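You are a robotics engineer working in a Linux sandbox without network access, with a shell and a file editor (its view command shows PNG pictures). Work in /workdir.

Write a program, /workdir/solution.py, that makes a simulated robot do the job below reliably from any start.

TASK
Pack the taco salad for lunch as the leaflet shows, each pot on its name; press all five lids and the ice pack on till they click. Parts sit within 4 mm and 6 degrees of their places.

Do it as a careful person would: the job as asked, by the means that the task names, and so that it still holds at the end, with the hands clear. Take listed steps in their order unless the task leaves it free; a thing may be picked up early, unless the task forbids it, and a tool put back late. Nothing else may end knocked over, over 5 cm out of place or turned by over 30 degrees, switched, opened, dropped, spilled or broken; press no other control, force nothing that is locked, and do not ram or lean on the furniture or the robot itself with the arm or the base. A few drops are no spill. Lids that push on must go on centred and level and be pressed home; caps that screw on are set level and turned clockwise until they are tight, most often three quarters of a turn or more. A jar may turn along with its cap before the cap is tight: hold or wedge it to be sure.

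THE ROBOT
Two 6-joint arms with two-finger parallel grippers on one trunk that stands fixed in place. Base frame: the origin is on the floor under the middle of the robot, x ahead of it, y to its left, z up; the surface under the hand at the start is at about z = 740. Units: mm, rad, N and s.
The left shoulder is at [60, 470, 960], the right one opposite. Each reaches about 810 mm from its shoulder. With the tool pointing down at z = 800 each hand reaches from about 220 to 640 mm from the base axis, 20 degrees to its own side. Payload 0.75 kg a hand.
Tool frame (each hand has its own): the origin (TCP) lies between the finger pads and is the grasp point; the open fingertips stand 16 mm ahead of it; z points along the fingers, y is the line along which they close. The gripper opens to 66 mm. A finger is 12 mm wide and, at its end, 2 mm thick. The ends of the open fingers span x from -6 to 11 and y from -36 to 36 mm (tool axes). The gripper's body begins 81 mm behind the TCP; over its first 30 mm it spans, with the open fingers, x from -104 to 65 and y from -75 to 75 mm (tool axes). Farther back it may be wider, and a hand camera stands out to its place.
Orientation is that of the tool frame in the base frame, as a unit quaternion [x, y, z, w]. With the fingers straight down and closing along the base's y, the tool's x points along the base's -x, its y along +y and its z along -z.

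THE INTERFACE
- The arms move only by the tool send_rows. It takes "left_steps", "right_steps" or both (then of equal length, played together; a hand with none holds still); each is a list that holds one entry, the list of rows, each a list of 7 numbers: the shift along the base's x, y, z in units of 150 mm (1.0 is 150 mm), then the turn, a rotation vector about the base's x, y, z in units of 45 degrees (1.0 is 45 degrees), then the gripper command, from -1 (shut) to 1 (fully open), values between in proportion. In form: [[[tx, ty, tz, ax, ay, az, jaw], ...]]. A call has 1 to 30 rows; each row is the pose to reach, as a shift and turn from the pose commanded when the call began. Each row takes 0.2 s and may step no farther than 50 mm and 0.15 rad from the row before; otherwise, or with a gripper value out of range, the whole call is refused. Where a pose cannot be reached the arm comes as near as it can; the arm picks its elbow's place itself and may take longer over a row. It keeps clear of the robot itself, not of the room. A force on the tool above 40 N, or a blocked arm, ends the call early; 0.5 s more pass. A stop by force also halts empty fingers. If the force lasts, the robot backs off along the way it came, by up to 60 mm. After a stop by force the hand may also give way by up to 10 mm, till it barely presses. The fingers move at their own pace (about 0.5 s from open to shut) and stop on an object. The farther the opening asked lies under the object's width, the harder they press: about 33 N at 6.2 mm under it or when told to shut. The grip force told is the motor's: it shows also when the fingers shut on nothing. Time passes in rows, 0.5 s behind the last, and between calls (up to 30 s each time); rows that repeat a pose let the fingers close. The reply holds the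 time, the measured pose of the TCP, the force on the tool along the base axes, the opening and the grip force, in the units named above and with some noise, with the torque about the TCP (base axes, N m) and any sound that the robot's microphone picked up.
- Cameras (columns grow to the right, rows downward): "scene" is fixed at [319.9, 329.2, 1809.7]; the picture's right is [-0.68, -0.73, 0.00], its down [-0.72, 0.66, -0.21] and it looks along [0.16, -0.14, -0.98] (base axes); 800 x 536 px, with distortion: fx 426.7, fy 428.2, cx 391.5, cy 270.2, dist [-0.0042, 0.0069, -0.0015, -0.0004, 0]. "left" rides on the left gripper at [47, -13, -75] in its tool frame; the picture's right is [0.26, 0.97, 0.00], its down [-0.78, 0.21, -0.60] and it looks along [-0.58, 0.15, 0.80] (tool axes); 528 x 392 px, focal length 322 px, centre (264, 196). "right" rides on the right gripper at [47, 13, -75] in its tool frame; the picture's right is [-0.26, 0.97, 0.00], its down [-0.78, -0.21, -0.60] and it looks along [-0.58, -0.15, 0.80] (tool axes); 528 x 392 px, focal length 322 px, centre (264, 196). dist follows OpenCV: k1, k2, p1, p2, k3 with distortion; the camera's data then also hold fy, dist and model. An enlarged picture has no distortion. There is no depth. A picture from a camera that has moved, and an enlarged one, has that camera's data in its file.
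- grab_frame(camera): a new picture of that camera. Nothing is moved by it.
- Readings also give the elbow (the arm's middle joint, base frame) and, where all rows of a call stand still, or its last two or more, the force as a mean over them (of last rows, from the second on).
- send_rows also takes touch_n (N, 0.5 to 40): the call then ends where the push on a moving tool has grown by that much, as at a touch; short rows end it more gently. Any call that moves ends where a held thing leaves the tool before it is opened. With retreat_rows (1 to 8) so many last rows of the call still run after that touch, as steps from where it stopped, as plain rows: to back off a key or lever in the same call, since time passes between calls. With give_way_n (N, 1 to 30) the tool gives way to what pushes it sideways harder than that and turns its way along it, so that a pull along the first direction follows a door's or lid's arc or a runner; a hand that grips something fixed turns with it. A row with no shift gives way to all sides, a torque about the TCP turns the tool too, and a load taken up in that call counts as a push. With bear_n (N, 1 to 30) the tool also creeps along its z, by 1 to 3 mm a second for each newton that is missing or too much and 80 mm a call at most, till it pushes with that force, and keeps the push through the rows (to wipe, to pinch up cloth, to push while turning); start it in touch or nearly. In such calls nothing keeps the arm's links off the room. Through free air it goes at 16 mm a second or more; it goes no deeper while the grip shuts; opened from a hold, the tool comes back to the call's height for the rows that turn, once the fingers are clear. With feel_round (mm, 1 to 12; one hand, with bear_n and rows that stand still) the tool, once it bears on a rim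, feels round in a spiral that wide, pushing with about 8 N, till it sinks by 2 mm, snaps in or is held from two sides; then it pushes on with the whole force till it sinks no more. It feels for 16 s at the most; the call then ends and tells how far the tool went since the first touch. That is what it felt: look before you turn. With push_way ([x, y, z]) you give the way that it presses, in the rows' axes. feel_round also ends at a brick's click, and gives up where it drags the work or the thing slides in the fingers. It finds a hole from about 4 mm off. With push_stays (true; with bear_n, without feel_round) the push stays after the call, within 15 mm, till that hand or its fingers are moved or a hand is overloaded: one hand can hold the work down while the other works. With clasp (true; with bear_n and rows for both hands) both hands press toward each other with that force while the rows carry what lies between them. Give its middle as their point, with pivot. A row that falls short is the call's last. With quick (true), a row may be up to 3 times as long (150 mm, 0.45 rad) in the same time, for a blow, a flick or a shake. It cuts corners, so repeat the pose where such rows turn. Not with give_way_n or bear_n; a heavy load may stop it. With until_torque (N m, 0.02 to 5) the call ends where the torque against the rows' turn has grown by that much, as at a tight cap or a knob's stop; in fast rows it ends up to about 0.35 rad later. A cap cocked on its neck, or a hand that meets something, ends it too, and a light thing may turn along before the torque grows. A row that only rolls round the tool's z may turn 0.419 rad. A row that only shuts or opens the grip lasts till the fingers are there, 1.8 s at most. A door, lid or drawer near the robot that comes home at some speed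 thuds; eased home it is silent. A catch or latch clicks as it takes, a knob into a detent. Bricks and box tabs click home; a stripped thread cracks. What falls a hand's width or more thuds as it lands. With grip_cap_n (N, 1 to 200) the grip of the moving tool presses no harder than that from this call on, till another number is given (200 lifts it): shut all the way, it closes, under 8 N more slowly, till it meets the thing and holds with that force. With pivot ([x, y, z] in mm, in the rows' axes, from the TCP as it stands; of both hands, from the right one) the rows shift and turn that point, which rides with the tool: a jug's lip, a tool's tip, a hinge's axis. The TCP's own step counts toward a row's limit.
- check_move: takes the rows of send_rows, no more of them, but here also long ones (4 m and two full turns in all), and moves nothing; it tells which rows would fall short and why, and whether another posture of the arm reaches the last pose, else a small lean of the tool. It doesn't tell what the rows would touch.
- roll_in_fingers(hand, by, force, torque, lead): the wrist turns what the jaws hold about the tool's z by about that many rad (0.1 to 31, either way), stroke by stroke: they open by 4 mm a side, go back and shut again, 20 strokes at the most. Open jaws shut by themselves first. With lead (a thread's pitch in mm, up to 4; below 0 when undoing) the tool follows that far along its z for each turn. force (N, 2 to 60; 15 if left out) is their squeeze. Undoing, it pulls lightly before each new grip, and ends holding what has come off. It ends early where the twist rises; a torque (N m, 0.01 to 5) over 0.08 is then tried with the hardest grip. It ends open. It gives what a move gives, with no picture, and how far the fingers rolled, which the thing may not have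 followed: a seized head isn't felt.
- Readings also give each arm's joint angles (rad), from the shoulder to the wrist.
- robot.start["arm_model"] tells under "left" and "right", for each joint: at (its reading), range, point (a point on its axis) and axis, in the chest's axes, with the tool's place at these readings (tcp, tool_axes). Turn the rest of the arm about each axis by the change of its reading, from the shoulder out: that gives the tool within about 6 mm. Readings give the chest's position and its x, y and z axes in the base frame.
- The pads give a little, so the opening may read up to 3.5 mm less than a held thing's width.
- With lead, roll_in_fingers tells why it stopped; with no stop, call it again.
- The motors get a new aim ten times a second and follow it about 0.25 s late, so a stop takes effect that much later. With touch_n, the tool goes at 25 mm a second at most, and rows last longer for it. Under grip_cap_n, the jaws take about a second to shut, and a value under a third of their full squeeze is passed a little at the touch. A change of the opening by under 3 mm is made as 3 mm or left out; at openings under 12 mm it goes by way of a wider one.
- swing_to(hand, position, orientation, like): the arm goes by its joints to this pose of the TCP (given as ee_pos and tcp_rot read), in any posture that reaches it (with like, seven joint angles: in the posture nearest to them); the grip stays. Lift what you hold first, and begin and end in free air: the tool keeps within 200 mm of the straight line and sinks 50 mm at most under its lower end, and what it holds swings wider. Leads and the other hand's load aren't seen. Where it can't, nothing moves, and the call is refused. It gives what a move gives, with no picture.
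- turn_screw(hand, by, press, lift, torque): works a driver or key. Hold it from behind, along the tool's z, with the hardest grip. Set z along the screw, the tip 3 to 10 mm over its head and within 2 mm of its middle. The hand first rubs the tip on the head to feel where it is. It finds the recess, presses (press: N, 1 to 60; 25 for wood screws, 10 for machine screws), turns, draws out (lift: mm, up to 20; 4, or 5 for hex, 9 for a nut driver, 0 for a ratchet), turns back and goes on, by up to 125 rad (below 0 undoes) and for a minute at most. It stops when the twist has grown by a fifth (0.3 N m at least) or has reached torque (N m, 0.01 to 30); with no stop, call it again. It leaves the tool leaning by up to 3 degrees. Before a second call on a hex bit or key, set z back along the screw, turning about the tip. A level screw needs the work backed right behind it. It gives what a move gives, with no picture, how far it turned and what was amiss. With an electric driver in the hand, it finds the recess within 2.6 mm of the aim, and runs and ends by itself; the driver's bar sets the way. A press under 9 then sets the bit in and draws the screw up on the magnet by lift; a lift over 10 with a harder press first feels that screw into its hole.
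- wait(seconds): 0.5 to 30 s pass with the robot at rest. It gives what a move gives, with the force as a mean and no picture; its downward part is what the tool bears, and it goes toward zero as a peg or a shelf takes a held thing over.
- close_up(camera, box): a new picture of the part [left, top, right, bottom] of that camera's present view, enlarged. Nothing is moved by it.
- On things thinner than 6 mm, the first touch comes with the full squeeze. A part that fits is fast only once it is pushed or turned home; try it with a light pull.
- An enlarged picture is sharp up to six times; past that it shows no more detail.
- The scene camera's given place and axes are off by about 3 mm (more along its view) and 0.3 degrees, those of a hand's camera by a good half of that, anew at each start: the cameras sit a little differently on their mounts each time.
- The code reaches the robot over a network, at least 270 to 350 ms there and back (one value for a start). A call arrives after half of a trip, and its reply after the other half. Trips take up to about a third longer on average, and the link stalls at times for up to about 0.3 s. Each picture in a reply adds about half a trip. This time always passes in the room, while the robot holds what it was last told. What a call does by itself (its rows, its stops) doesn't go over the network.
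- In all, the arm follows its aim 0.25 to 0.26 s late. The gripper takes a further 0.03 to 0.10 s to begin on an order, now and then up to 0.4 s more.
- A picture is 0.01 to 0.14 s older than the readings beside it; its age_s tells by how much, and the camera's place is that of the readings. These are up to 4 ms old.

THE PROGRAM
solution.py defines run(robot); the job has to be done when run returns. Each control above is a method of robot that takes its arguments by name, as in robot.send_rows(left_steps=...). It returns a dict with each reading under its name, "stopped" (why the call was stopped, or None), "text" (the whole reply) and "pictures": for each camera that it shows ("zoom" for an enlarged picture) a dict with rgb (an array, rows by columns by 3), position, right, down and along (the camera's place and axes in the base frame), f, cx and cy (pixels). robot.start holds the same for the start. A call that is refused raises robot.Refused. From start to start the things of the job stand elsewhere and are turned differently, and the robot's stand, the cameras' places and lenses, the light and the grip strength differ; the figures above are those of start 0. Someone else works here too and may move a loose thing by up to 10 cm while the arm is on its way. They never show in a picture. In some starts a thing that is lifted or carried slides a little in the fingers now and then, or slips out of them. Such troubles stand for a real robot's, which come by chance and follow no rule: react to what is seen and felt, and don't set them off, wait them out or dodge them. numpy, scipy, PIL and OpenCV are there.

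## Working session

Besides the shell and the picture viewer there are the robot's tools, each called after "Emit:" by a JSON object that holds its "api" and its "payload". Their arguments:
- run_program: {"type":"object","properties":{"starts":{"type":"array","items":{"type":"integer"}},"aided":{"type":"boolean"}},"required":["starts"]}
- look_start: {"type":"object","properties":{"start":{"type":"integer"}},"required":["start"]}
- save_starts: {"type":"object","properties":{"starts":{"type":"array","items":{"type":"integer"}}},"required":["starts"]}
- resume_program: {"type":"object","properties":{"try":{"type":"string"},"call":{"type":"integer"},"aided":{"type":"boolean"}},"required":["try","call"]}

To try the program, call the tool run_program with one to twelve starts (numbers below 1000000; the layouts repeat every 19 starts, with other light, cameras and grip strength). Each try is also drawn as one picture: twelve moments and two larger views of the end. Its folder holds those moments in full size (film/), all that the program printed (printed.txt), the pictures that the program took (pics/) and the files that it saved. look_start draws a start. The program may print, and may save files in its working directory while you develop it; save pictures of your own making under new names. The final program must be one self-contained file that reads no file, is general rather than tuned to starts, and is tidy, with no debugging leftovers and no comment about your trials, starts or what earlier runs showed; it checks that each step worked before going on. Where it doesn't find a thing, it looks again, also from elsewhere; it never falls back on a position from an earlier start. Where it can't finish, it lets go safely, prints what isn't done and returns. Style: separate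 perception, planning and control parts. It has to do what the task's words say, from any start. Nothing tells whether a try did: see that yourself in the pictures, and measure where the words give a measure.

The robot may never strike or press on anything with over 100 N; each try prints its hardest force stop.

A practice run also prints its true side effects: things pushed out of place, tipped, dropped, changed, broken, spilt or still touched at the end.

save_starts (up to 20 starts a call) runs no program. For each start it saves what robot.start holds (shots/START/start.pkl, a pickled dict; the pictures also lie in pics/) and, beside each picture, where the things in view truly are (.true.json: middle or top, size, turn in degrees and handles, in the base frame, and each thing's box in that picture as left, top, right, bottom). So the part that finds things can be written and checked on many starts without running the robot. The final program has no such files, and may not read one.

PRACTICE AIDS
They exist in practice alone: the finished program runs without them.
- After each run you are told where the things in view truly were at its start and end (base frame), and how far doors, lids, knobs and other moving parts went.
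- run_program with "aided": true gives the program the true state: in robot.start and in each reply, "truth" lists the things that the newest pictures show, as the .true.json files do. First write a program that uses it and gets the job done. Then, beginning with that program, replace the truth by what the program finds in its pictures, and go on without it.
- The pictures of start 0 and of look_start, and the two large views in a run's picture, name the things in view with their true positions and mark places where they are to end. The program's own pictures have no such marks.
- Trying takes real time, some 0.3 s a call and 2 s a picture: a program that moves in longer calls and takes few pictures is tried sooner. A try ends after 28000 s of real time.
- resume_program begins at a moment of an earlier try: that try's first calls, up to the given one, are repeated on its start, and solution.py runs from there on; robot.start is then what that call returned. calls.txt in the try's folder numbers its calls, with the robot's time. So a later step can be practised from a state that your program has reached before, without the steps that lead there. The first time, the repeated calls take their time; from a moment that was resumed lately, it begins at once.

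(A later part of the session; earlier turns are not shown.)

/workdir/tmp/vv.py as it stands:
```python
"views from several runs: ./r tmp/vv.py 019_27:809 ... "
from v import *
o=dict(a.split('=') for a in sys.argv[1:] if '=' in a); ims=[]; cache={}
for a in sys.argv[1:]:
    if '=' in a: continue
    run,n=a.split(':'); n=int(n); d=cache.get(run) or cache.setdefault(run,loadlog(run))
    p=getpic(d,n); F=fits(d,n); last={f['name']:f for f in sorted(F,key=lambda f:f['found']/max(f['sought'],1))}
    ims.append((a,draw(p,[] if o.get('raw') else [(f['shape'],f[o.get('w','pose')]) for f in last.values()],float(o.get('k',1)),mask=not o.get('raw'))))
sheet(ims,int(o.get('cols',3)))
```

```bash
cd /workdir && for s in 69 58 71 73 46 53; do echo == $s; grep -E "FORCED|Trouble|VIEW|see (mince|beans|tomato|cheese) pot|see tub (False|None)|PLAN .*pot " runs/023_start$s/trace.txt | cut -c1-190 | awk '/FORCED/{f=1} f||/tub/' | head -90; done | head -330
```

```text
== 69
   #76 see tub None 0/0  -> [481.3 27.6 739.8 y-170 t0.0]
 FORCED mince pot left 1.1 [660.4 282.1 763.0 y159 t90.0]
   #102 see mince pot True *82/85 [ 5.8 -1.7  7.2  0.5 -0.5  3. ] -> [344.8 267.0 747.3 y2 t0.4]
   #105 see mince pot True *87/88 [ 1.2 -1.7  2.1 -0.2 -0.3  1.3] -> [344.6 266.5 748.6 y5 t0.4]
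   #113 see mince pot(held) True *73/73 [ 0.3  0.1  0.4  0.2  0.2 -0. ] -> [343.6 268.6 770.7 y5 t0.5]
   #119 see mince pot(held) True 36/73 *52/70 52/70 [-0.3  0.  -1.5  1.3  3.5  0.1] -> [660.4 283.4 775.1 y129 t86.3]
 FORCED beans pot left 2.0 [376.8 396.6 770.0 y-112 t90.0]
   #132 see beans pot True *64/101 65/101 64/101 [-0.6 -2.   2.5 -0.  -0.2  0.1] -> [374.0 348.5 746.9 y0 t0.3]
   #135 see beans pot True *82/84 [-0.8  0.   1.8  0.3  0.3  1.9] -> [373.8 348.5 748.4 y2 t0.4]
   #144 see beans pot(held) True *44/67 42/67 44/66 [ 0.2 -0.9  0.1 -0.7 -0.   0. ] -> [373.8 348.3 770.5 y2 t0.2]
   #150 see beans pot(held) True *65/67 [ 0.2  0.  -0.4  0.4 -0.2  0.3] -> [376.4 396.2 784.9 y-22 t90.4]
 FORCED tomato pot left 1.1 [471.4 396.8 770.0 y-102 t90.0]
   #162 see tomato pot True *54/54 [ 0.6  0.5  0.9 -0.2  0.4 -0. ] -> [489.1 350.2 745.6 y-0 t0.5]
   #165 see tomato pot True *85/88 [-0.1  0.1  2.5  0.2  0.7  0.7] -> [488.8 350.2 747.5 y0 t0.3]
   #172 see tomato pot(held) True *73/74 [ 0.2  0.3  0.2 -0.2  0.3 -0. ] -> [487.9 350.4 767.8 y0 t1.1]
   #178 see tomato pot(held) True *43/75 44/71 43/71 [-0.3  0.3 -0.3 -0.2  0.1  0.2] -> [471.8 396.7 787.3 y48 t89.7]
 FORCED cheese pot left 1.1 [711.7 388.4 763.0 y-135 t90.0]
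   #192 see cheese pot True *82/102 82/101 81/101 [-0.7 -2.6  0.1 -0.1  0.4 -1.9] -> [457.8 210.9 746.2 y-2 t0.3]
   #195 see cheese pot True *62/79 62/79 61/79 [-1.   0.2  1.2  0.2  0.4  4.4] -> [457.5 210.8 747.1 y4 t0.2]
   #206 see cheese pot(held) False 32/66 32/66 33/67  -> [457.8 211.2 771.9 y4 t0.5]
Trouble: the cheese pot is not seen where it should be
   #211 see cheese pot(held) False 34/67 32/66 32/66  -> [458.5 210.9 765.0 y4 t0.3]
 FORCED cheese pot left 0.6 [562.1 270.0 763.0 y-156 t90.0]
   #225 see cheese pot True *91/94 [ 1.7 -0.2  0.6 -0.2  0.5  0. ] -> [460.3 209.4 747.6 y4 t0.4]
   #228 see cheese pot True *89/89 [-1.   0.9 -0.4  0.4 -0.  -0.6] -> [459.9 209.7 747.4 y3 t0.5]
   #237 see cheese pot(held) True *74/74 [ 0.   0.2  0.2  0.1 -0.2 -0. ] -> [459.1 210.8 769.5 y3 t0.8]
   #243 see cheese pot(held) True *62/74 62/74 62/74 [ 0.3  0.2 -0.4 -0.2  0.4 -0.1] -> [563.4 267.4 781.0 y-6 t89.9]
VIEW 263
VIEW 269
VIEW 275
 FORCED beans pot left 0.6 [697.0 170.7 781.6 y0 t180.0]
   #277 see beans pot True 65/84 65/84 *84/84 [ 0.9 -2.  -3.8  4.4 -1.8  0.2] -> [378.6 394.8 767.8 y-22 t94.7]
   #280 see beans pot True *68/76 68/76 57/76 [ 0.4  1.4  2.2 -2.1  1.4  0.1] -> [379.1 396.0 769.8 y-22 t92.9]
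   #287 see beans pot(held) True *58/59 [-0.4  0.1 -0.3 -1.2  0.5 -0.1] -> [378.1 395.1 791.2 y-23 t91.4]
   #293 see beans pot(held) False 22/57 27/56 27/57  -> [697.8 170.7 797.1 y144 t179.6]
VIEW 313
VIEW 319
VIEW 325
 PLAN mince pot [662.1 281.5 762.8 y129 t90.0] left cost 1.1 lean 50 pt (0, 0, 34) head -21 stop [368.9 356.4 747.0 y0 t0.0] cpu 0.6
   #328 see mince pot True *84/99 85/99 84/99 [ 3.7  0.9 -1.3  0.4  1.3 -0.4] -> [663.7 282.3 762.3 y128 t89.2]
   #331 see mince pot True *69/87 68/87 69/87 [-0.4  0.8 -0.3  0.2 -0.3 -0.2] -> [663.6 282.7 762.2 y128 t89.3]
   #340 see mince pot(held) True *41/71 42/70 45/70 [ 0.2 -0.  -0.4  0.8  2.   0.2] -> [662.8 282.3 789.0 y127 t88.8]
   #346 see mince pot(held) True *74/74 [ 0.9  0.2 -0.3  0.1 -1.2 -0. ] -> [367.3 357.0 759.7 y150 t0.7]
 PLAN mince pot [368.8 356.3 748.1 y150 t0.0] left cost 4.3 lean 30 pt (0, 0, 34) head 15 stop False cpu 0.4
   #358 see mince pot True *96/100 [ 0.7 -0.6 -2.   0.2 -0.3  0. ] -> [369.2 355.8 746.6 y150 t0.3]
   #361 see mince pot True *82/83 [-1.1  0.   1.1 -0.2  0.2  0. ] -> [368.7 355.7 747.4 y150 t0.1]
   #371 see mince pot(held) True *78/81 78/81 78/81 [-0.1  0.1  0.2  0.  -0.   0. ] -> [368.1 354.9 774.3 y150 t0.4]
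   #376 see mince pot(held) True *74/82 74/82 74/82 [-0.1  0.1  0.1 -0.1  0.1  0. ] -> [448.4 108.0 853.8 y85 t0.1]
   #379 see mince pot(held) True *68/82 67/81 67/81 [-0.1  0.3  0.2  0.1 -0.  -0. ] -> [543.3 -7.7 791.6 y85 t0.4]
   #390 see mince pot(held) True *56/81 42/85 49/84 [-0.1  0.   0.1  0.   0.2  0. ] -> [545.8 -9.5 776.5 y85 t0.3]
   #397 see mince pot True *73/74 [-0.9  0.6  1.1 -0.1 -0.8  0. ] -> [542.0 -13.8 776.7 y85 t1.1]
 PLAN beans pot [698.2 170.8 781.7 y-90 t180.0] left cost 0.2 lean 135 pt (0, 0, 34) head -28 stop [455.7 281.9 770.0 y-150 t90.0] cpu 15.1
   #400 see beans pot False 38/84 34/84 40/84  -> [698.2 170.8 781.7 y-90 t180.0]
Trouble: the beans pot is not seen where it should be
== 58
   #71 see tub None 0/0  -> [528.8 189.0 740.3 y1 t0.0]
 FORCED mince pot left 0.5 [673.7 456.3 763.0 y127 t90.0]
   #95 see mince pot True *96/96 [-0.1 -2.   2.7 -0.   0.6 -2.2] -> [415.3 351.3 747.1 y-0 t0.6]
   #98 see mince pot True *76/76 [ 0.8 -1.4 -0.5  0.1 -0.3 -3.2] -> [415.3 351.0 747.2 y-8 t0.6]
Trouble: the fingers came down on something by the mince pot
 FORCED mince pot left 0.2 [732.8 361.3 763.0 y139 t90.0]
   #116 see mince pot True *99/99 [-3.1  3.8 -4.8 -0.2 -0.4  0.9] -> [414.8 351.5 746.7 y1 t0.5]
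   #119 see mince pot True *87/88 [-0.1  0.4 -0.5 -0.3 -0.2  0.2] -> [415.1 351.7 746.6 y1 t0.4]
   #138 see mince pot(held) True *75/75 [-0.5 -0.1 -0.5  0.7  1.1 -0. ] -> [416.1 350.4 769.5 y2 t0.6]
   #144 see mince pot(held) True *45/74 47/74 53/84 [-0.5  0.5  0.2  1.   1.2  0.4] -> [733.8 363.1 777.6 y94 t89.7]
 FORCED beans pot left 3.3 [657.9 430.3 763.0 y-101 t90.0]
   #159 see beans pot False 19/99 29/99 35/99  -> [396.9 430.5 745.2 y0 t0.4]
Trouble: the beans pot is not seen where it should be
 FORCED beans pot left 0.6 [654.1 485.4 763.0 y-110 t90.0]
   #161 see beans pot False 5/96 18/98 24/100  -> [396.9 430.5 745.2 y0 t0.4]
Trouble: the beans pot is not seen where it should be
 FORCED beans pot left 4.4 [724.1 506.4 763.0 y-110 t90.0]
   #164 see beans pot False 1/84 44/101 2/84  -> [396.9 430.5 745.2 y0 t0.4]
Trouble: the beans pot is not seen where it should be
 FORCED tomato pot left 0.6 [618.4 499.6 763.0 y-108 t90.0]
   #167 see tomato pot True *67/68 [-0.2 -0.4  1.6 -0.3  0.2 -0.3] -> [493.4 422.6 746.2 y-0 t0.5]
   #170 see tomato pot True *89/89 [-0.3 -0.2  1.8 -0.   0.4  0.9] -> [493.1 422.4 747.5 y1 t0.5]
   #178 see tomato pot(held) True *74/74 [ 0.   0.1 -0.2 -0.2  0.  -0. ] -> [491.3 424.1 766.5 y1 t0.9]
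   #184 see tomato pot(held) True *59/74 60/75 60/75 [ 0.2  0.2 -0.1 -0.2  0.1 -0.5] -> [617.4 499.1 778.1 y42 t89.6]
 FORCED cheese pot left 1.1 [465.4 407.6 770.0 y-10 t90.0]
   #199 see cheese pot False 37/84 36/84 37/84  -> [495.1 315.3 744.9 y0 t0.7]
Trouble: the cheese pot is not seen where it should be
 FORCED cheese pot left 2.5 [465.3 457.0 770.0 y-11 t90.0]
   #201 see cheese pot False 40/84 39/84 38/84  -> [495.1 315.3 744.9 y0 t0.7]
Trouble: the cheese pot is not seen where it should be
 FORCED cheese pot left 3.4 [646.5 371.1 763.0 y170 t90.0]
   #204 see cheese pot True *96/98 [ 0.   0.1  2.6 -0.6  0.7  0. ] -> [494.7 315.0 746.4 y0 t0.3]
   #207 see cheese pot True *90/90 [ 0.6 -0.6  1.7  0.   0.1  1.1] -> [494.7 314.7 747.4 y-1 t0.3]
   #217 see cheese pot(held) True *76/76 [ 0.2  0.3  0.9 -0.   0.2 -0. ] -> [491.8 315.8 768.2 y-1 t1.0]
   #223 see cheese pot(held) True *50/76 50/75 46/74 [-0.1 -0.1  0.   0.1  0.3 -0.2] -> [648.5 370.4 781.0 y-70 t90.4]
VIEW 244
VIEW 250
VIEW 256
 FORCED tomato pot left 2.7 [492.8 404.0 788.6 y0 t180.0]
   #259 see tomato pot True *84/84 [ 2.8  0.1  2.2  1.2 -0.4  0.1] -> [621.2 499.4 761.6 y43 t90.9]
   #262 see tomato pot True *72/84 70/84 77/84 [-0.3  0.3  1.7  1.1  1.3  0.1] -> [621.1 499.6 762.8 y41 t91.3]
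   #270 see tomato pot(held) True *61/66 60/66 61/66 [-0.3 -0.3  0.4  0.1 -0.   0.2] -> [616.9 499.4 781.6 y41 t91.3]
   #276 see tomato pot(held) False 34/67 34/67 34/67  -> [493.4 404.6 804.1 y4 t179.7]
VIEW 295
VIEW 301
VIEW 307
 PLAN mince pot [735.2 361.2 762.7 y94 t90.0] left cost 1.5 lean 45 pt (0, 0, 34) head -41 stop [429.2 326.7 747.0 y0 t0.0] cpu 0.8
   #310 see mince pot True *59/99 61/98 63/100 [ 4.  -8.5  0.6 -0.1  0.1  1.1] -> [735.1 358.8 764.4 y95 t89.9]
   #313 see mince pot True *50/85 45/83 50/84 [ 6.3 -7.7 -2.1  1.  -0.6 -0.9] -> [737.0 356.2 763.6 y95 t89.9]
   #321 see mince pot(held) True *51/75 50/75 52/73 [ 3.1 -2.8  0.4 -1.1 -1.3 -0.7] -> [737.0 356.4 790.4 y95 t90.7]
   #327 see mince pot(held) True 51/75 70/70 *70/70 [-0.7 -0.2  9.2 -0.2  0.9 -0.1] -> [427.3 326.8 770.8 y165 t1.0]
 PLAN mince pot [429.3 327.0 747.2 y165 t0.0] left cost 1.5 lean 18 pt (0, 0, 34) head -30 stop False cpu 0.4
   #340 see mince pot True *98/99 [ 0.8  0.3 -0.4  0.  -0.5  0. ] -> [429.9 327.3 746.9 y165 t0.4]
   #343 see mince pot True *83/83 [-0.4  0.4  0.5 -0.1  0.1 -0.2] -> [429.6 327.4 747.2 y165 t0.3]
   #351 see mince pot(held) True *81/81 [-0.1  0.2  0.3  0.1 -0.1  0. ] -> [429.7 328.1 772.8 y166 t0.2]
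   #355 see mince pot(held) True *77/81 77/81 77/81 [-0.1  0.1  0.2 -0.2  0.1 -0. ] -> [507.7 278.9 855.3 y136 t0.2]
   #358 see mince pot(held) True *76/80 77/80 77/80 [-0.   0.1  0.1  0.1  0.   0. ] -> [585.1 150.1 790.8 y136 t0.2]
   #367 see mince pot(held) True *61/80 59/84 60/84 [-0.2  0.2  0.2  0.1  0.1  0. ] -> [586.5 149.6 777.3 y136 t0.2]
   #374 see mince pot True *72/74 [-0.2  0.1  0.8  0.3 -0.6  0. ] -> [587.2 150.1 777.6 y136 t0.6]
 PLAN beans pot [394.7 432.3 745.3 y0 t0.4] left cost 0.8 lean 12 pt (0, 0, 34) head -15 stop False cpu 0.5
   #377 see beans pot False 17/98 43/99 43/99  -> [394.7 432.3 745.3 y0 t0.4]
Trouble: the beans pot is not seen where it should be
== 71
   #104 see tub None 0/0  -> [386.2 17.7 739.9 y1 t0.0]
 FORCED mince pot left 0.2 [665.9 228.7 763.0 y134 t90.0]
   #131 see mince pot None 0/0  -> [341.7 227.7 744.8 y-0 t0.4]
Trouble: the mince pot is not seen where it should be
 FORCED mince pot left 0.5 [660.4 357.8 763.0 y115 t90.0]
   #134 see mince pot True *98/98 [-1.3 -0.9  0.6  0.4  0.2  0.1] -> [341.3 227.4 745.6 y1 t0.5]
   #137 see mince pot True *83/84 [-0.5  0.6 -0.4  0.2 -0.4  4.4] -> [341.5 227.7 745.2 y6 t0.4]
   #145 see mince pot(held) True *71/71 [ 0.   0.2  0.2  0.1 -0.  -0. ] -> [340.4 228.8 766.7 y6 t1.0]
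   #151 see mince pot(held) True 52/70 53/70 *57/75 [  5.8 -12.1  -0.5  -0.2  -0.3  -0.5] -> [665.5 347.0 779.1 y-65 t90.2]
 FORCED beans pot left 1.8 [627.5 156.2 763.0 y150 t90.0]
   #167 see beans pot True *89/91 [-1.9 -0.4 -0.3  1.  -0.6 -0.2] -> [347.4 331.6 745.0 y-1 t0.5]
   #170 see beans pot True *85/87 [-2.2 -0.4  0.8 -0.3 -0.3  4.9] -> [346.8 331.2 746.2 y4 t0.4]
   #179 see beans pot(held) True *72/76 72/76 72/76 [-0.2 -0.3  0.1  0.2  0.1 -0. ] -> [346.5 330.6 770.3 y4 t0.3]
   #185 see beans pot(held) False 36/74 40/72 38/73  -> [628.4 154.9 781.2 y104 t90.2]
 FORCED tomato pot left 0.7 [587.1 333.7 763.0 y-105 t90.0]
   #199 see tomato pot True *67/76 67/76 67/76 [-0.6 -0.6  1.  -0.2  0.1 -0.2] -> [450.9 354.9 746.1 y0 t0.4]
   #202 see tomato pot True *88/88 [-0.2 -0.2 -0.1  0.   0.4 -0.4] -> [450.8 354.8 746.1 y-0 t0.3]
   #209 see tomato pot(held) True *76/76 [ 0.2  0.1  0.2 -0.   0.2 -0. ] -> [448.7 355.5 763.3 y-1 t1.0]
   #215 see tomato pot(held) True *55/75 50/72 54/72 [ 0.   0.1 -0.2 -0.3  0.1 -0.2] -> [586.3 334.5 778.6 y75 t89.7]
 FORCED cheese pot left 2.3 [465.9 359.2 770.0 y124 t90.0]
   #228 see cheese pot True *82/82 [-0.4 -0.1  0.9  0.1  0.1 -0.3] -> [426.7 269.5 745.6 y-0 t0.3]
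   #231 see cheese pot True *83/83 [-0.1 -0.   0.7  0.   0.1  0.1] -> [426.6 269.5 746.0 y-0 t0.3]
   #238 see cheese pot(held) True *71/71 [ 0.2 -0.1 -0.  -0.   0.2 -0. ] -> [425.0 269.3 767.7 y-0 t0.7]
   #244 see cheese pot(held) True 40/71 *40/43 40/43 [-0.  -0.  -0.7  1.5  1.  -0.2] -> [467.7 359.5 786.2 y-11 t88.4]
VIEW 270
VIEW 276
VIEW 282
 FORCED cheese pot left 4.4 [437.9 270.6 788.6 y0 t180.0]
   #284 see cheese pot True *81/84 [-1.3 -2.4  0.1 -1.2 -0.6 -0.3] -> [467.9 358.7 768.7 y-12 t90.9]
   #287 see cheese pot True *62/84 61/84 73/84 [-0.6 -2.   1.6 -1.  -0.5 -0.9] -> [467.7 358.1 769.6 y-13 t91.3]
   #294 see cheese pot(held) True *50/75 52/74 49/75 [ 0.8  0.2  0.5 -1.6 -1.1 -0.8] -> [466.7 358.7 791.9 y-13 t92.1]
   #300 see cheese pot(held) False 31/65 31/65 29/65  -> [437.0 270.9 803.5 y128 t179.9]
VIEW 319
VIEW 325
VIEW 331
 PLAN mince pot [662.6 357.7 761.7 y-65 t90.0] left cost 0.4 lean 50 pt (0, 0, 34) head -65 stop [364.1 366.9 747.0 y0 t0.0] cpu 0.9
   #334 see mince pot True *70/99 71/100 74/101 [-8.   4.1 -3.4  1.6  1.3  0.2] -> [658.8 358.7 758.5 y-66 t89.3]
   #337 see mince pot True *62/94 68/93 66/93 [ 2.3 -5.7  3.4  2.5 -5.6  0.3] -> [659.5 356.7 761.4 y-71 t89.6]
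   #344 see mince pot(held) True *42/76 40/76 41/75 [ 1.6 -2.2 -0.1 -0.  -0.  -0.1] -> [658.6 356.5 785.9 y-72 t89.5]
   #350 see mince pot(held) True 48/75 47/73 *67/67 [ 1.6  0.2 11.1  0.2 -0.6 -0.1] -> [365.5 367.0 771.4 y-0 t0.6]
 PLAN mince pot [363.7 367.0 745.7 y0 t0.0] left cost 1.4 lean 6 pt (0, 0, 34) head -15 stop False cpu 0.4
   #363 see mince pot True *97/97 [ 0.4 -0.3  1.   0.1 -0.4 -0. ] -> [363.9 366.8 746.5 y0 t0.3]
   #366 see mince pot True *93/93 [-0.3  0.1  0.6  0.   0.1 -0.1] -> [363.8 366.9 747.0 y0 t0.3]
   #373 see mince pot(held) True *76/78 [ 0.4  0.   0.2  0.1 -0.2  0. ] -> [362.9 366.4 771.3 y0 t0.4]
   #378 see mince pot(held) True *75/78 75/78 75/78 [ 0.  -0.1  0.2  0.1  0.1 -0. ] -> [395.3 171.4 854.8 y-104 t0.3]
   #381 see mince pot(held) True *74/78 74/78 74/78 [ 0.   0.1  0.2  0.1  0.2 -0. ] -> [331.0 60.6 792.4 y-104 t0.3]
   #390 see mince pot(held) True *65/79 64/78 65/78 [-0.2  0.1  0.3  0.2  0.4 -0. ] -> [334.4 60.9 776.7 y-104 t0.5]
   #397 see mince pot True *74/74 [-0.2 -0.3 -0.   0.3 -0.1  0. ] -> [334.8 60.5 776.8 y-105 t0.6]
 PLAN beans pot [629.0 155.3 763.6 y104 t90.0] left cost 3.8 lean 45 pt (0, 0, 34) head -16 stop [630.5 229.7 740.0 y0 t0.0] cpu 0.6
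   #399 see beans pot True *77/99 78/99 77/99 [ 5.3  2.6 -1.7  0.6  0.8  0.5] -> [631.5 157.1 763.5 y104 t89.6]
   #402 see beans pot True *47/73 50/72 49/73 [ 0.6  2.2 -1.1 -0.4  0.2 -0.3] -> [631.6 158.3 762.7 y104 t89.5]
   #412 see beans pot(held) False 37/70 38/68 41/69  -> [630.5 157.2 788.6 y104 t89.3]
Trouble: the beans pot is not seen where it should be
   #417 see beans pot(held) True *42/73 43/72 42/73 [-1.8 -0.5 -4.4  0.6  1.1 -0.4] -> [631.4 157.0 776.6 y103 t89.4]
== 73
   #52 see tub False 23/106 20/108  -> [326.3 39.2 739.7 y92 t0.0]
Trouble: the tub is not seen where it should be
   #62 see tub False 67/276 79/276  -> [326.3 39.2 739.7 y92 t0.0]
   #102 see tub None 0/0  -> [326.9 39.9 739.7 y89 t0.0]
 FORCED mince pot left 2.5 [472.0 356.3 763.0 y61 t90.0]
   #130 see mince pot True 33/101 39/101 *81/101 [  6.8   4.1  -2.3   3.2 -17.3   0.5] -> [266.5 199.9 743.7 y1 t16.2]
 FORCED mince pot left 0.9 [610.3 206.8 763.0 y96 t90.0]
   #133 see mince pot True *93/93 [ 9.   4.7 -0.1  0.9 -0.8 -1.1] -> [274.8 204.2 743.5 y-0 t17.0]
   #136 see mince pot True *56/56 [ 0.4  0.3  0.3  0.3 -0.3 -0.3] -> [275.0 204.5 743.7 y-1 t17.2]
   #144 see mince pot(held) True *44/44 [-0.4 -0.1  1.  -0.  -0.1 -0. ] -> [274.7 204.5 768.4 y-1 t17.3]
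   #150 see mince pot(held) True 31/44 30/44 *41/45 [  1.1 -12.2   1.2  -2.3  -0.3  -0.4] -> [610.6 195.7 777.1 y-114 t92.0]
 FORCED beans pot left 0.8 [504.9 341.6 763.0 y115 t90.0]
   #162 see beans pot True *90/97 90/97 90/97 [-7.3  0.3 -0.4 -0.5 -0.   1. ] -> [276.2 336.9 745.8 y-2 t0.6]
   #165 see beans pot True *60/60 [-1.3  0.7 -0.   0.8 -0.   1.7] -> [276.1 336.7 745.8 y0 t0.4]
   #173 see beans pot(held) True *68/71 68/71 68/71 [-0.1  0.   0.1  0.2 -0.  -0. ] -> [275.1 337.1 769.9 y1 t0.3]
   #179 see beans pot(held) True 40/48 35/44 *55/68 [  6.2 -11.9  -0.7   0.4  -0.1   0.6] -> [511.3 329.4 777.2 y-154 t89.7]
 FORCED tomato pot left 2.5 [319.9 352.0 770.0 y112 t90.0]
   #191 see tomato pot True *92/99 91/98 92/98 [-2.7 -0.3  2.1 -1.  -0.4  0.1] -> [350.7 330.9 746.8 y-1 t0.5]
   #194 see tomato pot True *86/88 [-1.3  0.  -1.2  0.3 -0.1  0.8] -> [350.3 330.8 746.1 y-0 t0.3]
   #201 see tomato pot(held) True *75/75 [-0.1  0.   0.1  0.1 -0.  -0. ] -> [349.9 331.3 769.1 y-0 t0.2]
   #207 see tomato pot(held) True *53/73 52/72 53/72 [-0.   0.3  0.1  0.7  0.3  0.1] -> [320.0 352.7 785.0 y-142 t89.9]
 FORCED cheese pot left 1.0 [356.1 239.3 770.0 y-23 t90.0]
   #220 see cheese pot True *84/101 83/101 84/101 [-2.2 -2.3  1.2 -0.7  0.   0.8] -> [419.1 215.8 746.3 y-4 t0.2]
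   #223 see cheese pot True *58/65 58/66 57/66 [-1.5  0.3  0.1 -0.2 -0.3  4.9] -> [419.0 215.5 746.6 y3 t0.4]
   #232 see cheese pot(held) True *61/64 61/64 61/64 [ 0.3 -0.4  0.4  0.1  0.2  0. ] -> [422.4 215.7 771.8 y3 t0.8]
   #238 see cheese pot(held) True *60/64 60/64 60/64 [-0.   0.  -0.   0.1  0.3  0.1] -> [356.0 238.5 784.6 y53 t90.1]
VIEW 256
VIEW 262
VIEW 268
 FORCED tomato pot left 3.0 [510.1 150.5 781.6 y0 t180.0]
   #270 see tomato pot True *84/84 [ 5.7  0.8  1.3 -1.1 -0.4 -0.2] -> [322.8 351.9 769.0 y-143 t90.7]
   #273 see tomato pot True *80/84 [ 1.5 -1.   1.  -0.7 -1.1  0. ] -> [323.3 351.5 769.9 y-143 t91.4]
Trouble: the fingers came down on something by the tomato pot
 FORCED tomato pot left 4.0 [496.1 234.5 781.6 y0 t180.0]
   #288 see tomato pot True *77/84 77/84 77/84 [ 0.   0.5  0.4  0.3 -0.9  0.4] -> [323.4 351.6 770.2 y-143 t91.4]
   #291 see tomato pot True *39/66 39/66 37/66 [ 0.6  0.9  0.   0.4 -0.6  0.3] -> [323.4 351.7 770.2 y-144 t91.4]
   #300 see tomato pot(held) True *52/72 52/71 52/71 [-0.3  0.  -0.6  1.5  0.6 -0.5] -> [321.2 352.6 792.6 y-144 t90.2]
Trouble: the left arm stopped: stopped in row 7 (left hand): the held thing left the tool; the commanded pose is now the measured one
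== 46
   #140 see tub None 0/0  -> [412.2 56.4 739.8 y-174 t0.0]
 FORCED mince pot left 2.7 [566.6 175.7 763.0 y54 t90.0]
   #173 see mince pot True *73/76 [-1.1  2.3 -1.1  0.9 -0.5 -0.3] -> [371.3 254.9 744.1 y3 t0.8]
   #176 see mince pot True *78/86 78/86 78/86 [-1.  -0.5  0.4 -0.1 -0.  -3. ] -> [370.9 254.6 744.5 y-1 t0.8]
   #194 see mince pot(held) True *74/75 [ 0.4  0.   1.   0.1 -0.2 -0. ] -> [369.5 257.1 768.4 y-1 t0.9]
   #200 see mince pot(held) True *58/75 50/74 56/78 [-0.1  0.   0.  -0.1  0.1 -0. ] -> [567.3 175.7 778.6 y9 t89.6]
 FORCED beans pot left 0.6 [569.3 284.1 763.0 y102 t90.0]
   #211 see beans pot True *97/97 [-0.  -3.1  1.9 -0.2  0.6 -1.7] -> [381.3 314.3 746.9 y2 t0.3]
   #214 see beans pot True *89/89 [ 0.4 -1.3  0.3 -0.2  0.2 -1.8] -> [380.8 313.7 747.2 y-1 t0.2]
   #221 see beans pot(held) True *75/75 [-0.2  0.2 -0.1  0.  -0.  -0. ] -> [378.6 314.1 768.0 y-1 t1.0]
   #227 see beans pot(held) True 49/73 47/71 *59/76 [  2.1 -14.   -2.5   2.1   0.5  -2. ] -> [573.2 272.7 777.5 y-80 t87.8]
 FORCED tomato pot left 0.8 [449.6 338.4 770.0 y-133 t90.0]
   #240 see tomato pot True *64/64 [-0.6 -3.   3.9 -0.7  0.6 -1.3] -> [457.8 313.3 747.7 y2 t0.3]
   #243 see tomato pot True *89/89 [ 0.  -0.1  0.1 -0.  -0.  -0.2] -> [457.7 313.2 747.8 y2 t0.3]
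   #252 see tomato pot(held) True *76/76 [ 0.3  0.2 -0.2  0.  -0.3 -0. ] -> [456.8 312.3 769.7 y2 t0.5]
   #258 see tomato pot(held) True 56/75 *62/76 58/75 [-0.1  0.5 -0.2 -0.2  0.2  0.7] -> [450.3 336.5 785.5 y33 t89.4]
 FORCED cheese pot left 1.3 [661.6 319.4 763.0 y106 t90.0]
   #278 see cheese pot True *91/101 91/101 90/101 [-1.7 -3.2  4.2  0.2  0.1 -0.4] -> [477.8 201.0 748.2 y-3 t0.2]
   #281 see cheese pot True *40/70 41/70 37/69 [ 1.9  0.2  0.7 -0.2 -0.4 -3.3] -> [477.9 201.1 748.2 y-7 t0.2]
   #289 see cheese pot(held) False 35/64 35/64 35/64  -> [476.8 201.8 771.7 y-7 t0.2]
Trouble: the cheese pot is not seen where it should be
   #294 see cheese pot(held) True *38/64 38/64 39/63 [ 0.6  0.4  0.5 -0.4  0.2  0. ] -> [479.4 201.3 765.2 y8 t0.0]
 FORCED cheese pot left 1.0 [642.1 354.9 763.0 y110 t90.0]
   #307 see cheese pot True *88/101 88/101 88/101 [-1.2  0.2  0.2  0.   0.1 -0. ] -> [479.0 200.3 748.4 y9 t0.0]
   #310 see cheese pot True *48/71 48/71 46/71 [ 1.3  0.3  0.2  0.  -0.3 -0.1] -> [479.3 200.5 748.5 y8 t0.1]
   #317 see cheese pot(held) True *37/67 37/67 36/67 [ 0.3  0.2  0.2 -0.3  0.3  0. ] -> [477.4 200.7 771.6 y8 t0.1]
   #324 see cheese pot(held) True *67/67 [-0.2 -0.2  0.   0.   0.  -0.1] -> [642.2 355.3 780.1 y-115 t89.8]
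VIEW 347
VIEW 353
VIEW 359
 FORCED beans pot left 5.0 [523.0 262.4 781.6 y0 t180.0]
   #361 see beans pot True *84/84 [-6.  12.3 -2.2 -0.9 -0.2  0.7] -> [567.3 290.5 762.3 y-78 t90.6]
   #364 see beans pot True *81/84 [-1.3 -0.6  0.9 -1.7 -0.4  0.2] -> [566.8 290.1 763.1 y-79 t91.7]
   #376 see beans pot(held) True *57/64 57/63 57/63 [-0.2  0.   0.5 -0.2 -0.   0.2] -> [563.3 290.7 782.5 y-78 t91.5]
   #382 see beans pot(held) False 27/64 25/65 26/63  -> [522.9 262.2 797.2 y-9 t179.8]
VIEW 405
VIEW 411
VIEW 417
 PLAN mince pot [568.1 175.9 765.1 y9 t90.0] left cost 0.8 lean 90 pt (0, 0, 34) head -126 stop [382.2 214.3 770.0 y90 t90.0] cpu 10.6
   #420 see mince pot True *84/84 [ 0.4 -2.  -4.   0.2 -0.2  0. ] -> [568.4 174.7 762.1 y9 t89.9]
   #423 see mince pot True *77/84 77/84 77/84 [-0.1 -0.3 -0.2  0.3  0.2 -0. ] -> [568.4 174.6 762.0 y9 t89.8]
   #431 see mince pot(held) True *69/69 [ 0.3  0.2 -0.1 -0.  -0.   0.1] -> [568.2 174.8 785.7 y10 t89.7]
   #436 see mince pot(held) True *68/69 [ 0.  -0.  -0.   0.1 -0.  -0.2] -> [383.2 214.4 783.6 y45 t89.8]
 PLAN mince pot [383.0 213.9 768.5 y45 t90.0] left cost 0.5 lean 45 pt (0, 0, 34) head 90 stop [600.0 122.4 740.0 y0 t0.0] cpu 0.7
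   #448 see mince pot True *84/84 [-15.5   0.3  -0.8   0.6   0.1  -0.5] -> [372.6 214.0 768.6 y45 t89.7]
   #451 see mince pot True *67/84 74/84 69/84 [-0.3  1.   0.7  0.  -0.7 -0.1] -> [372.5 214.3 769.0 y45 t89.6]
   #459 see mince pot(held) True *65/65 [-0.2  0.4  0.2 -0.1  0.   0.1] -> [373.1 215.3 792.3 y46 t89.2]
   #465 see mince pot(held) True *54/66 53/66 52/66 [ 0.2  0.1 -0.1 -0.1 -0.1 -0. ] -> [600.0 122.3 754.8 y-120 t0.3]
 PLAN mince pot [601.4 121.3 741.7 y-120 t0.0] left cost 1.5 lean 18 pt (0, 0, 34) head -45 stop False cpu 0.1
   #476 see mince pot True *91/99 91/99 91/99 [-1.3 -0.4 -1.7  0.1 -0.4  0. ] -> [600.3 121.1 740.4 y-120 t0.3]
   #479 see mince pot True *85/88 [-0.2 -0.   0.5  0.   0.1 -0.1] -> [600.1 121.1 740.7 y-120 t0.2]
   #485 see mince pot(held) True *78/78 [ 0.3  0.  -0.1  0.1  0.1  0. ] -> [597.6 121.4 760.5 y-120 t0.2]
   #489 see mince pot(held) True *77/78 [ 0.1 -0.2 -0.1 -0.3 -0.2  0. ] -> [389.5 136.3 856.4 y-130 t0.6]
   #492 see mince pot(held) True *77/78 [-0.   0.1  0.1 -0.  -0.1 -0. ] -> [476.5 16.5 789.7 y-130 t0.1]
   #501 see mince pot(held) True *60/78 54/79 60/79 [-0.2  0.4  0.2  0.2  0.   0. ] -> [477.6 15.5 776.7 y-130 t0.3]
   #508 see mince pot True *72/74 [-0.6 -0.2  0.3  0.3 -0.1 -0. ] -> [476.6 15.2 776.9 y-130 t0.4]
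 PLAN beans pot [525.7 262.8 782.7 y-130 t180.0] left cost 0.7 lean 135 pt (0, 0, 34) head -94 stop [388.9 280.8 770.0 y-150 t90.0] cpu 11.1
   #511 see beans pot True *80/84 [ 2.9 -6.2 -2.7 -0.5 -0.3 -0.1] -> [527.8 259.5 781.0 y-0 t179.7]
   #514 see beans pot True *52/69 53/70 54/70 [ 0.7  3.8  1.6 -0.6  0.1 -2.3] -> [528.2 261.8 782.2 y-48 t179.5]
   #521 see beans pot(held) True *49/67 49/66 49/66 [ 0.3 -0.4 -0.5  1.1 -0.1  0. ] -> [527.3 262.4 804.7 y-99 t179.5]
   #527 see beans pot(held) True *53/66 55/72 53/66 [ 0.8  0.6 -0.6 -0.   0.1  0.2] -> [389.3 280.9 783.6 y45 t90.0]
 PLAN beans pot [389.2 281.1 769.7 y45 t90.0] left cost 0.4 lean 40 pt (0, 0, 34) head -150 stop [586.0 178.4 740.0 y0 t0.0] cpu 0.9
   #539 see beans pot True *55/69 59/69 59/69 [ 0.5  3.  -5.8  0.1 -0.3  1. ] -> [388.8 282.1 767.1 y46 t90.1]
   #542 see beans pot True *76/84 75/84 76/84 [-0.5 -1.2  1.3  0.7  0.2 -0.1] -> [388.4 281.4 768.2 y44 t90.2]
   #549 see beans pot(held) True *61/65 61/65 61/65 [ 0.1 -0.1  0.1  0.1 -0.2  0.2] -> [388.3 281.2 791.2 y45 t90.3]
   #555 see beans pot(held) True *48/64 48/65 48/64 [ 0.2  0.  -0.  -0.3 -0.2 -0. ] -> [586.9 178.4 754.9 y135 t0.4]
 PLAN beans pot [588.4 178.2 741.3 y135 t0.0] left cost 0.8 lean 12 pt (0, 0, 34) head -30 stop False cpu 0.4
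   #570 see beans pot True *97/98 [-1.4 -0.9 -1.2  0.1 -0.4 -0. ] -> [587.2 177.5 740.3 y135 t0.4]
   #573 see beans pot True *96/96 [-0.4  0.2  0.1  0.1  0.1  0.2] -> [586.9 177.6 740.5 y135 t0.3]
   #580 see beans pot(held) True *80/80 [ 0.1 -0.  -0.   0.   0.   0. ] -> [586.5 178.2 764.6 y135 t0.4]
   #584 see beans pot(held) True *70/79 70/79 70/79 [ 0.  -0.1 -0.1  0.1  0.  -0. ] -> [426.4 134.1 853.7 y50 t0.1]
   #587 see beans pot(held) True *79/80 [ 0.   0.1  0.1  0.2  0.2 -0. ] -> [366.9 5.1 793.2 y50 t0.1]
   #596 see beans pot(held) True *60/79 56/81 54/80 [ 0.1  0.3  0.2  0.4  0.   0. ] -> [367.3 5.5 776.7 y50 t0.2]
   #603 see beans pot True *74/74 [ 0.1  0.5  0.3  0.4  0.   0. ] -> [366.7 5.7 776.8 y50 t0.2]
 PLAN tomato pot [450.3 337.9 768.3 y32 t90.0] left cost 0.8 lean 50 pt (0, 0, 34) head 47 stop [419.8 284.6 747.0 y0 t0.0] cpu 1.0
   #606 see tomato pot True *78/99 81/100 81/99 [ 4.3 -4.5  3.2  0.5 -1.  -1.3] -> [453.7 335.3 770.3 y32 t90.6]
   #609 see tomato pot True *69/82 70/82 74/82 [ 0.7  1.1 -2.8 -3.6 -1.6  0.2] -> [454.3 336.2 768.1 y35 t89.6]
   #618 see tomato pot(held) True *60/75 60/74 58/74 [-0.3  0.4 -0.  -0.2  0.2  0.6] -> [454.3 336.4 792.8 y36 t89.6]
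   #624 see tomato pot(held) True *74/74 [ 0.5 -0.5  0.5 -0.7 -0.3 -0. ] -> [420.5 284.5 760.4 y-45 t0.5]
 PLAN tomato pot [421.7 284.2 745.8 y-45 t0.0] left cost 1.5 lean 18 pt (0, 0, 34) head -15 stop False cpu 0.4
   #636 see tomato pot True *95/99 [ 1.7 -0.1  0.9 -0.  -0.8 -0. ] -> [423.1 284.1 746.6 y-45 t0.6]
   #639 see tomato pot True *86/87 [-0.4  0.7  0.3  0.2  0.2 -1. ] -> [422.8 284.5 746.8 y-46 t0.5]
   #647 see tomato pot(held) True *76/79 76/79 76/79 [ 0.4 -0.   0.1  0.1 -0.   0. ] -> [423.9 285.2 773.5 y-46 t0.7]
   #652 see tomato pot(held) True *70/79 70/79 70/79 [-0.   0.1 -0.   0.1  0.   0. ] -> [369.9 -13.0 851.2 y20 t0.7]
   #655 see tomato pot(held) True *72/79 72/79 72/79 [-0. -0.  0. -0.  0. -0.] -> [467.0 100.0 794.1 y20 t0.2]
   #666 see tomato pot(held) True *61/79 61/79 61/79 [-0.2 -0.2  0.3  0.   0.   0. ] -> [467.9 98.8 776.3 y20 t0.4]
   #674 see tomato pot True *74/74 [-0.1  0.4  1.  -0.5 -0.1  0. ] -> [467.7 98.5 776.9 y20 t0.5]
 PLAN cheese pot [642.6 354.6 763.6 y-115 t90.0] left cost 0.5 lean 50 pt (0, 0, 34) head -70 stop [405.2 277.7 747.0 y0 t0.0] cpu 1.0
   #677 see cheese pot True *58/99 66/99 72/99 [ 4.3 -7.1 -1.   2.1 -1.3  1.6] -> [643.7 353.6 764.7 y-116 t89.7]
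   #680 see cheese pot True *59/87 56/88 59/87 [ 2.  -4.2 -1.2  0.1  0.5  0.6] -> [644.8 351.3 764.0 y-115 t89.6]
== 53
   #34 see tub False 10/92 40/83  -> [502.9 -68.8 740.0 y91 t0.0]
Trouble: the tub is not seen where it should be
   #43 see tub False 74/316 105/316  -> [502.9 -68.8 740.0 y91 t0.0]
   #49 see tub False 47/97 49/96  -> [577.6 -79.2 740.0 y90 t0.0]
Trouble: the tub is not seen where it should be
   #101 see tub None 0/0  -> [335.5 -28.7 740.1 y90 t0.0]
 FORCED mince pot left 3.5 [522.4 139.5 763.0 y77 t90.0]
   #128 see mince pot True *100/101 [ 1.  -3.3  2.  -0.3  0.8 -3.6] -> [327.7 114.6 746.7 y3 t0.3]
   #131 see mince pot True *71/77 73/78 73/78 [ 1.2  1.4  2.6  0.2 -0.   2.8] -> [328.1 114.8 748.2 y4 t0.3]
   #140 see mince pot(held) True *43/65 43/65 42/65 [-0.  -0.3  0.7 -0.   0.4  0. ] -> [329.5 114.5 770.1 y4 t0.4]
   #146 see mince pot(held) True *65/65 [-0.2  0.3 -0.1 -0.1  0.  -0.1] -> [522.1 139.9 778.5 y-148 t90.0]
 FORCED beans pot left 0.9 [638.2 238.9 763.0 y166 t90.0]
   #157 see beans pot True *95/98 [ 0.7 -2.   3.9 -0.3  1.  -3.6] -> [338.6 219.9 747.1 y-1 t0.5]
   #160 see beans pot True *87/88 [ 0.8 -0.1  2.  -0.1  0.   0.8] -> [338.8 220.0 748.3 y-0 t0.4]
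   #167 see beans pot(held) True *73/73 [ 0.3  0.2  0.2 -0.2 -0.1 -0. ] -> [338.2 220.7 770.0 y-0 t0.6]
   #172 see beans pot(held) True *61/73 52/72 56/72 [ 0.  -0.1  0.1  0.  -0.  -0.3] -> [640.2 238.8 780.9 y-28 t90.2]
 FORCED tomato pot left 1.0 [559.2 282.3 763.0 y-123 t90.0]
   #188 see tomato pot True *94/101 [ 2.  -0.7  0.9 -0.3  0.  -0.3] -> [435.2 254.3 745.9 y-2 t0.6]
   #191 see tomato pot True *65/67 [-2.3  0.8  1.4 -0.   0.3 -5.5] -> [434.0 253.8 747.2 y-11 t0.6]
   #199 see tomato pot(held) True *54/68 53/68 54/68 [ 0.9  0.6  0.4 -0.4  0.4  0. ] -> [434.4 251.9 772.3 y-11 t0.2]
   #205 see tomato pot(held) True *67/67 [ 0.2 -0.1 -0.5  0.5 -0.4 -0.1] -> [559.5 281.9 777.8 y-153 t90.2]
 FORCED cheese pot left 0.6 [368.7 180.4 770.0 y73 t90.0]
   #217 see cheese pot True *83/101 81/101 83/101 [ 0.8 -1.9  1.  -0.3 -0.2  0.7] -> [415.0 111.5 746.1 y5 t0.6]
   #220 see cheese pot True *53/70 53/70 53/70 [-0.3 -0.5  1.7 -0.3  0.2  5.7] -> [414.4 111.2 747.2 y11 t0.5]
   #228 see cheese pot(held) True *38/66 44/76 43/75 [ 0.5 -1.1  1.1  0.1 -0.2  0. ] -> [418.0 110.8 774.1 y11 t1.6]
   #234 see cheese pot(held) True *61/65 61/65 61/65 [ 0.   0.7 -1.  -0.3  0.1 -0.1] -> [367.3 180.6 783.8 y163 t90.4]
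```

```bash
cd /workdir
sed -n '1,/STEP #6[0-9]/p' runs/023_start53/trace.txt | grep -vE " low z| set z" | grep -E "tub |STEP|Trouble|TUB" | cut -c1-170; echo; sed -n '1,/STEP #8[0-9]/p' runs/023_start73/trace.txt | grep -vE " low z| set z" | grep -E "tub |STEP|Trouble|TUB" | cut -c1-170; ./r tmp/vv.py 023_start53:34 023_start53:49 023_start73:52 cols=3
```

```text
STEP #0 t 0 start
STEP #4 t 5 take_stock
   #9 find tub lid True 305/318 [564.7 -296.1 740.0 y90 t0.0]
   #9 find tub True 253/316 [501.4 -70.8 740.0 y91 t0.0]
STEP #9 t 5 calibrate
   #11 see tub lid True *246/253 [ 3.5  0.6  1.9 -1.3 -1.6  0.2] -> [566.4 -296.4 740.0 y90 t0.0]
   #11 see tub lid True *246/253 [-0.   0.1  0.1 -0.  -0.  -0. ] -> [566.3 -296.4 740.0 y90 t0.0]
   #13 see tub lid True *184/196 [-0.1 -1.   0.5 -0.3  0.1 -0.2] -> [566.3 -296.2 740.0 y90 t0.0]
   #13 see tub lid True *184/196 [-0.  -0.1  0.3 -0.1  0.  -0.1] -> [566.3 -296.1 740.0 y90 t0.0]
   #16 see tub lid True *218/226 [-0.5  1.8  0.8  0.1  0.  -0. ] -> [566.1 -295.9 740.0 y90 t0.0]
   #16 see tub lid True *219/226 [-0.1  0.2  0.4  0.   0.  -0. ] -> [566.0 -295.9 740.0 y90 t0.0]
   #18 see tub lid True *291/294 [-1.7  2.   2.   0.   0.1  0.2] -> [564.4 -295.3 740.0 y90 t0.0]
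   #18 see tub lid True *291/294 [-0.4  0.1  0.4 -0.1  0.1  0. ] -> [564.2 -295.2 740.0 y90 t0.0]
STEP #18 t 42 calibrate
STEP #29 t 74 draw_tub_near
 TUB [502.2 -68.8 740.0 y91 t0.0] -> [333.5 -30.0 740.0 y91 t0.0]
   #31 see tub True *163/233 167/233 [ 2.3  3.   0.6 -0.4 -0.6 -0. ] -> [502.9 -68.8 740.0 y91 t0.0]
   #34 see tub False 10/92 40/83  -> [502.9 -68.8 740.0 y91 t0.0]
Trouble: the tub is not seen where it should be
STEP #34 t 92 take_stock
   #43 see tub lid True 304/318  -> [566.7 -295.8 740.0 y90 t0.0]
   #43 see tub False 74/316 105/316  -> [502.9 -68.8 740.0 y91 t0.0]
   #43 find tub True 237/317 [577.6 -79.5 740.0 y90 t0.0]
STEP #43 t 103 draw_tub_near
 TUB [577.6 -79.5 740.0 y90 t0.0] -> [332.2 -31.0 740.0 y90 t0.0]
   #46 see tub True *138/227 138/227 [ 0.6  3.  -1.4  0.2  0.2  0.3] -> [577.6 -79.2 740.0 y90 t0.0]
   #49 see tub False 47/97 49/96  -> [577.6 -79.2 740.0 y90 t0.0]
Trouble: the tub is not seen where it should be
STEP #49 t 129 take_stock
   #58 see tub lid True 305/318  -> [566.9 -295.9 740.0 y90 t0.0]
   #58 see tub True 238/317 231/317  -> [577.6 -79.2 740.0 y90 t0.0]
STEP #58 t 141 draw_tub_near
 TUB [577.6 -79.2 740.0 y90 t0.0] -> [332.1 -31.1 740.0 y90 t0.0]
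   #61 see tub True *184/239 183/238 [-8.7 -4.3  0.2 -0.2  0.4 -0.4] -> [577.2 -78.7 740.1 y90 t0.0]
   #64 see tub True *95/142 95/141 [ 5.3  1.4 -2.  -0.2  0.4  0.4] -> [577.3 -79.0 740.0 y90 t0.0]
   #79 see tub True *187/222 187/222 [ 4.8  2.7  0.9  0.2 -0.2  0.6] -> [335.6 -29.3 740.1 y91 t0.0]
STEP #79 t 198 carry holder
   #81 see tub True *138/183 138/183 [ 0.3  1.   1.1 -0.1 -0.1  0. ] -> [335.7 -29.0 740.1 y91 t0.0]
   #83 see tub True *73/97 75/99 [-0.8  1.3  0.1 -0.1 -0.1 -0.2] -> [335.5 -28.6 740.1 y90 t0.0]
   #101 see tub None 0/0  -> [335.5 -28.7 740.1 y90 t0.0]
STEP #123 t 290 inspect holder
   #125 see tub True *140/163 141/163 [-0.6 -0.6  1.  -0.2 -0.1 -0. ] -> [335.1 -29.0 740.1 y90 t0.0]
STEP #125 t 294 <lambda>
STEP #281 t 622 carry mince pot
STEP #307 t 694 carry mince pot
STEP #342 t 766 inspect mince pot
STEP #345 t 774 carry beans pot
STEP #375 t 844 carry beans pot
STEP #409 t 915 inspect beans pot
STEP #411 t 919 carry tomato pot
STEP #438 t 980 carry tomato pot
STEP #478 t 1064 inspect tomato pot
STEP #481 t 1071 carry cheese pot
STEP #512 t 1142 carry cheese pot
STEP #544 t 1209 inspect cheese pot
Not packed: tub lid, pot lid, pot lid, pot lid, pot lid, ice pack, fork

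STEP #0 t 0 start
STEP #4 t 6 take_stock
   #11 find tub lid True 360/365 [563.1 -201.4 740.0 y87 t0.0]
   #11 find tub True 312/315 [469.4 54.6 740.0 y91 t0.0]
STEP #11 t 6 calibrate
   #13 see tub lid True *229/236 [ -0.9 -15.8  -3.6  -3.9   1.4   0. ] -> [562.3 -204.7 740.0 y88 t0.0]
   #13 see tub lid True *229/236 [ 0.3 -0.5  0.4 -0.   0.  -0. ] -> [562.5 -204.8 740.0 y88 t0.0]
   #15 see tub lid True *136/148 136/148 [-0.4  0.5  1.2 -0.1  0.   0.3] -> [562.6 -204.7 740.0 y88 t0.0]
   #15 see tub lid True *136/148 136/148 [-0.1 -0.1  0.4 -0.1  0.   0.1] -> [562.7 -204.6 740.0 y88 t0.0]
   #18 see tub lid True *213/230 213/230 [ 1.8  0.3 -0.1 -0.1 -0.2 -0. ] -> [563.4 -204.3 740.0 y88 t0.0]
   #18 see tub lid True *213/230 212/230 [ 0.1  0.  -0.2 -0.1 -0.1 -0. ] -> [563.4 -204.3 740.0 y88 t0.0]
   #20 see tub lid True *278/281 [-1.2  2.1 -1.9  0.4  0.4 -0. ] -> [564.7 -203.5 740.0 y88 t0.0]
   #20 see tub lid True *277/281 [ 0.   0.3 -0.4  0.1  0.1 -0.1] -> [564.9 -203.5 740.0 y88 t0.0]
STEP #20 t 44 calibrate
STEP #31 t 76 draw_tub_near
 TUB [470.3 51.6 740.0 y91 t0.0] -> [324.5 37.4 740.0 y91 t0.0]
   #33 see tub True *187/205 187/205 [-1.1 -1.4 -2.2  0.  -0.1 -0.1] -> [469.7 51.8 739.9 y91 t0.0]
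   #36 see tub True *63/68 62/68 [-0.1  0.5  0.2  0.1 -0.   0.1] -> [469.7 51.9 739.9 y91 t0.0]
   #47 see tub True *206/229 206/229 [ 2.9  2.5 -2.7  0.1 -0.2  0.8] -> [326.3 39.2 739.8 y92 t0.0]
STEP #47 t 120 carry holder
   #50 see tub True *170/193 170/193 [-0.1  0.  -1.8  0.1  0.   0. ] -> [326.3 39.2 739.7 y92 t0.0]
   #52 see tub False 23/106 20/108  -> [326.3 39.2 739.7 y92 t0.0]
Trouble: the tub is not seen where it should be
STEP #52 t 132 take_stock
   #62 see tub lid True 361/365  -> [563.1 -204.3 740.0 y88 t0.0]
   #62 see tub False 67/276 79/276  -> [326.3 39.2 739.7 y92 t0.0]
   #62 find tub True 308/314 [423.1 57.3 740.0 y88 t0.0]
STEP #62 t 141 draw_tub_near
 TUB [423.1 57.3 740.0 y88 t0.0] -> [325.2 37.9 740.0 y88 t0.0]
   #65 see tub True *182/201 185/201 [-0.5 -0.  -1.7  0.2  0.   0. ] -> [422.9 57.4 739.9 y88 t0.0]
   #68 see tub True *59/71 59/71 [-0.   0.5  0.3  0.  -0.   0.1] -> [422.9 57.5 739.9 y88 t0.0]
   #80 see tub True *196/218 198/220 [ 2.2  2.7 -1.6  0.1 -0.3  0.4] -> [326.6 40.1 739.8 y89 t0.0]
STEP #80 t 194 carry holder
```

View /workdir/tmp/sheet.png

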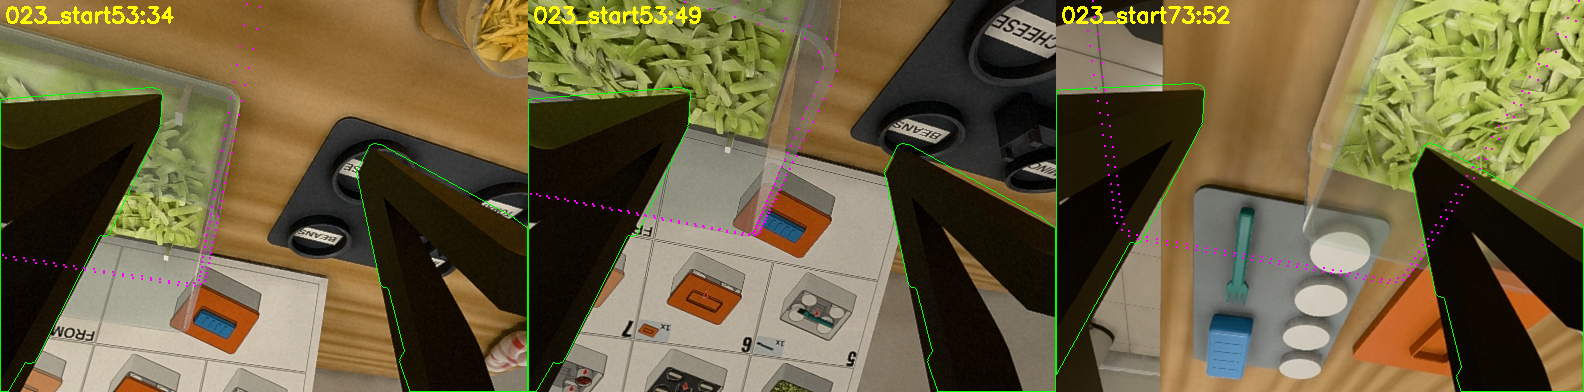

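```bash
cd /workdir && ./r tmp/vv.py 023_start69:400 023_start69:206 023_start69:293 023_start58:159 023_start58:199 023_start58:313 023_start71:337 023_start71:412 023_start46:511 cols=3
```

```text
(no output)
```

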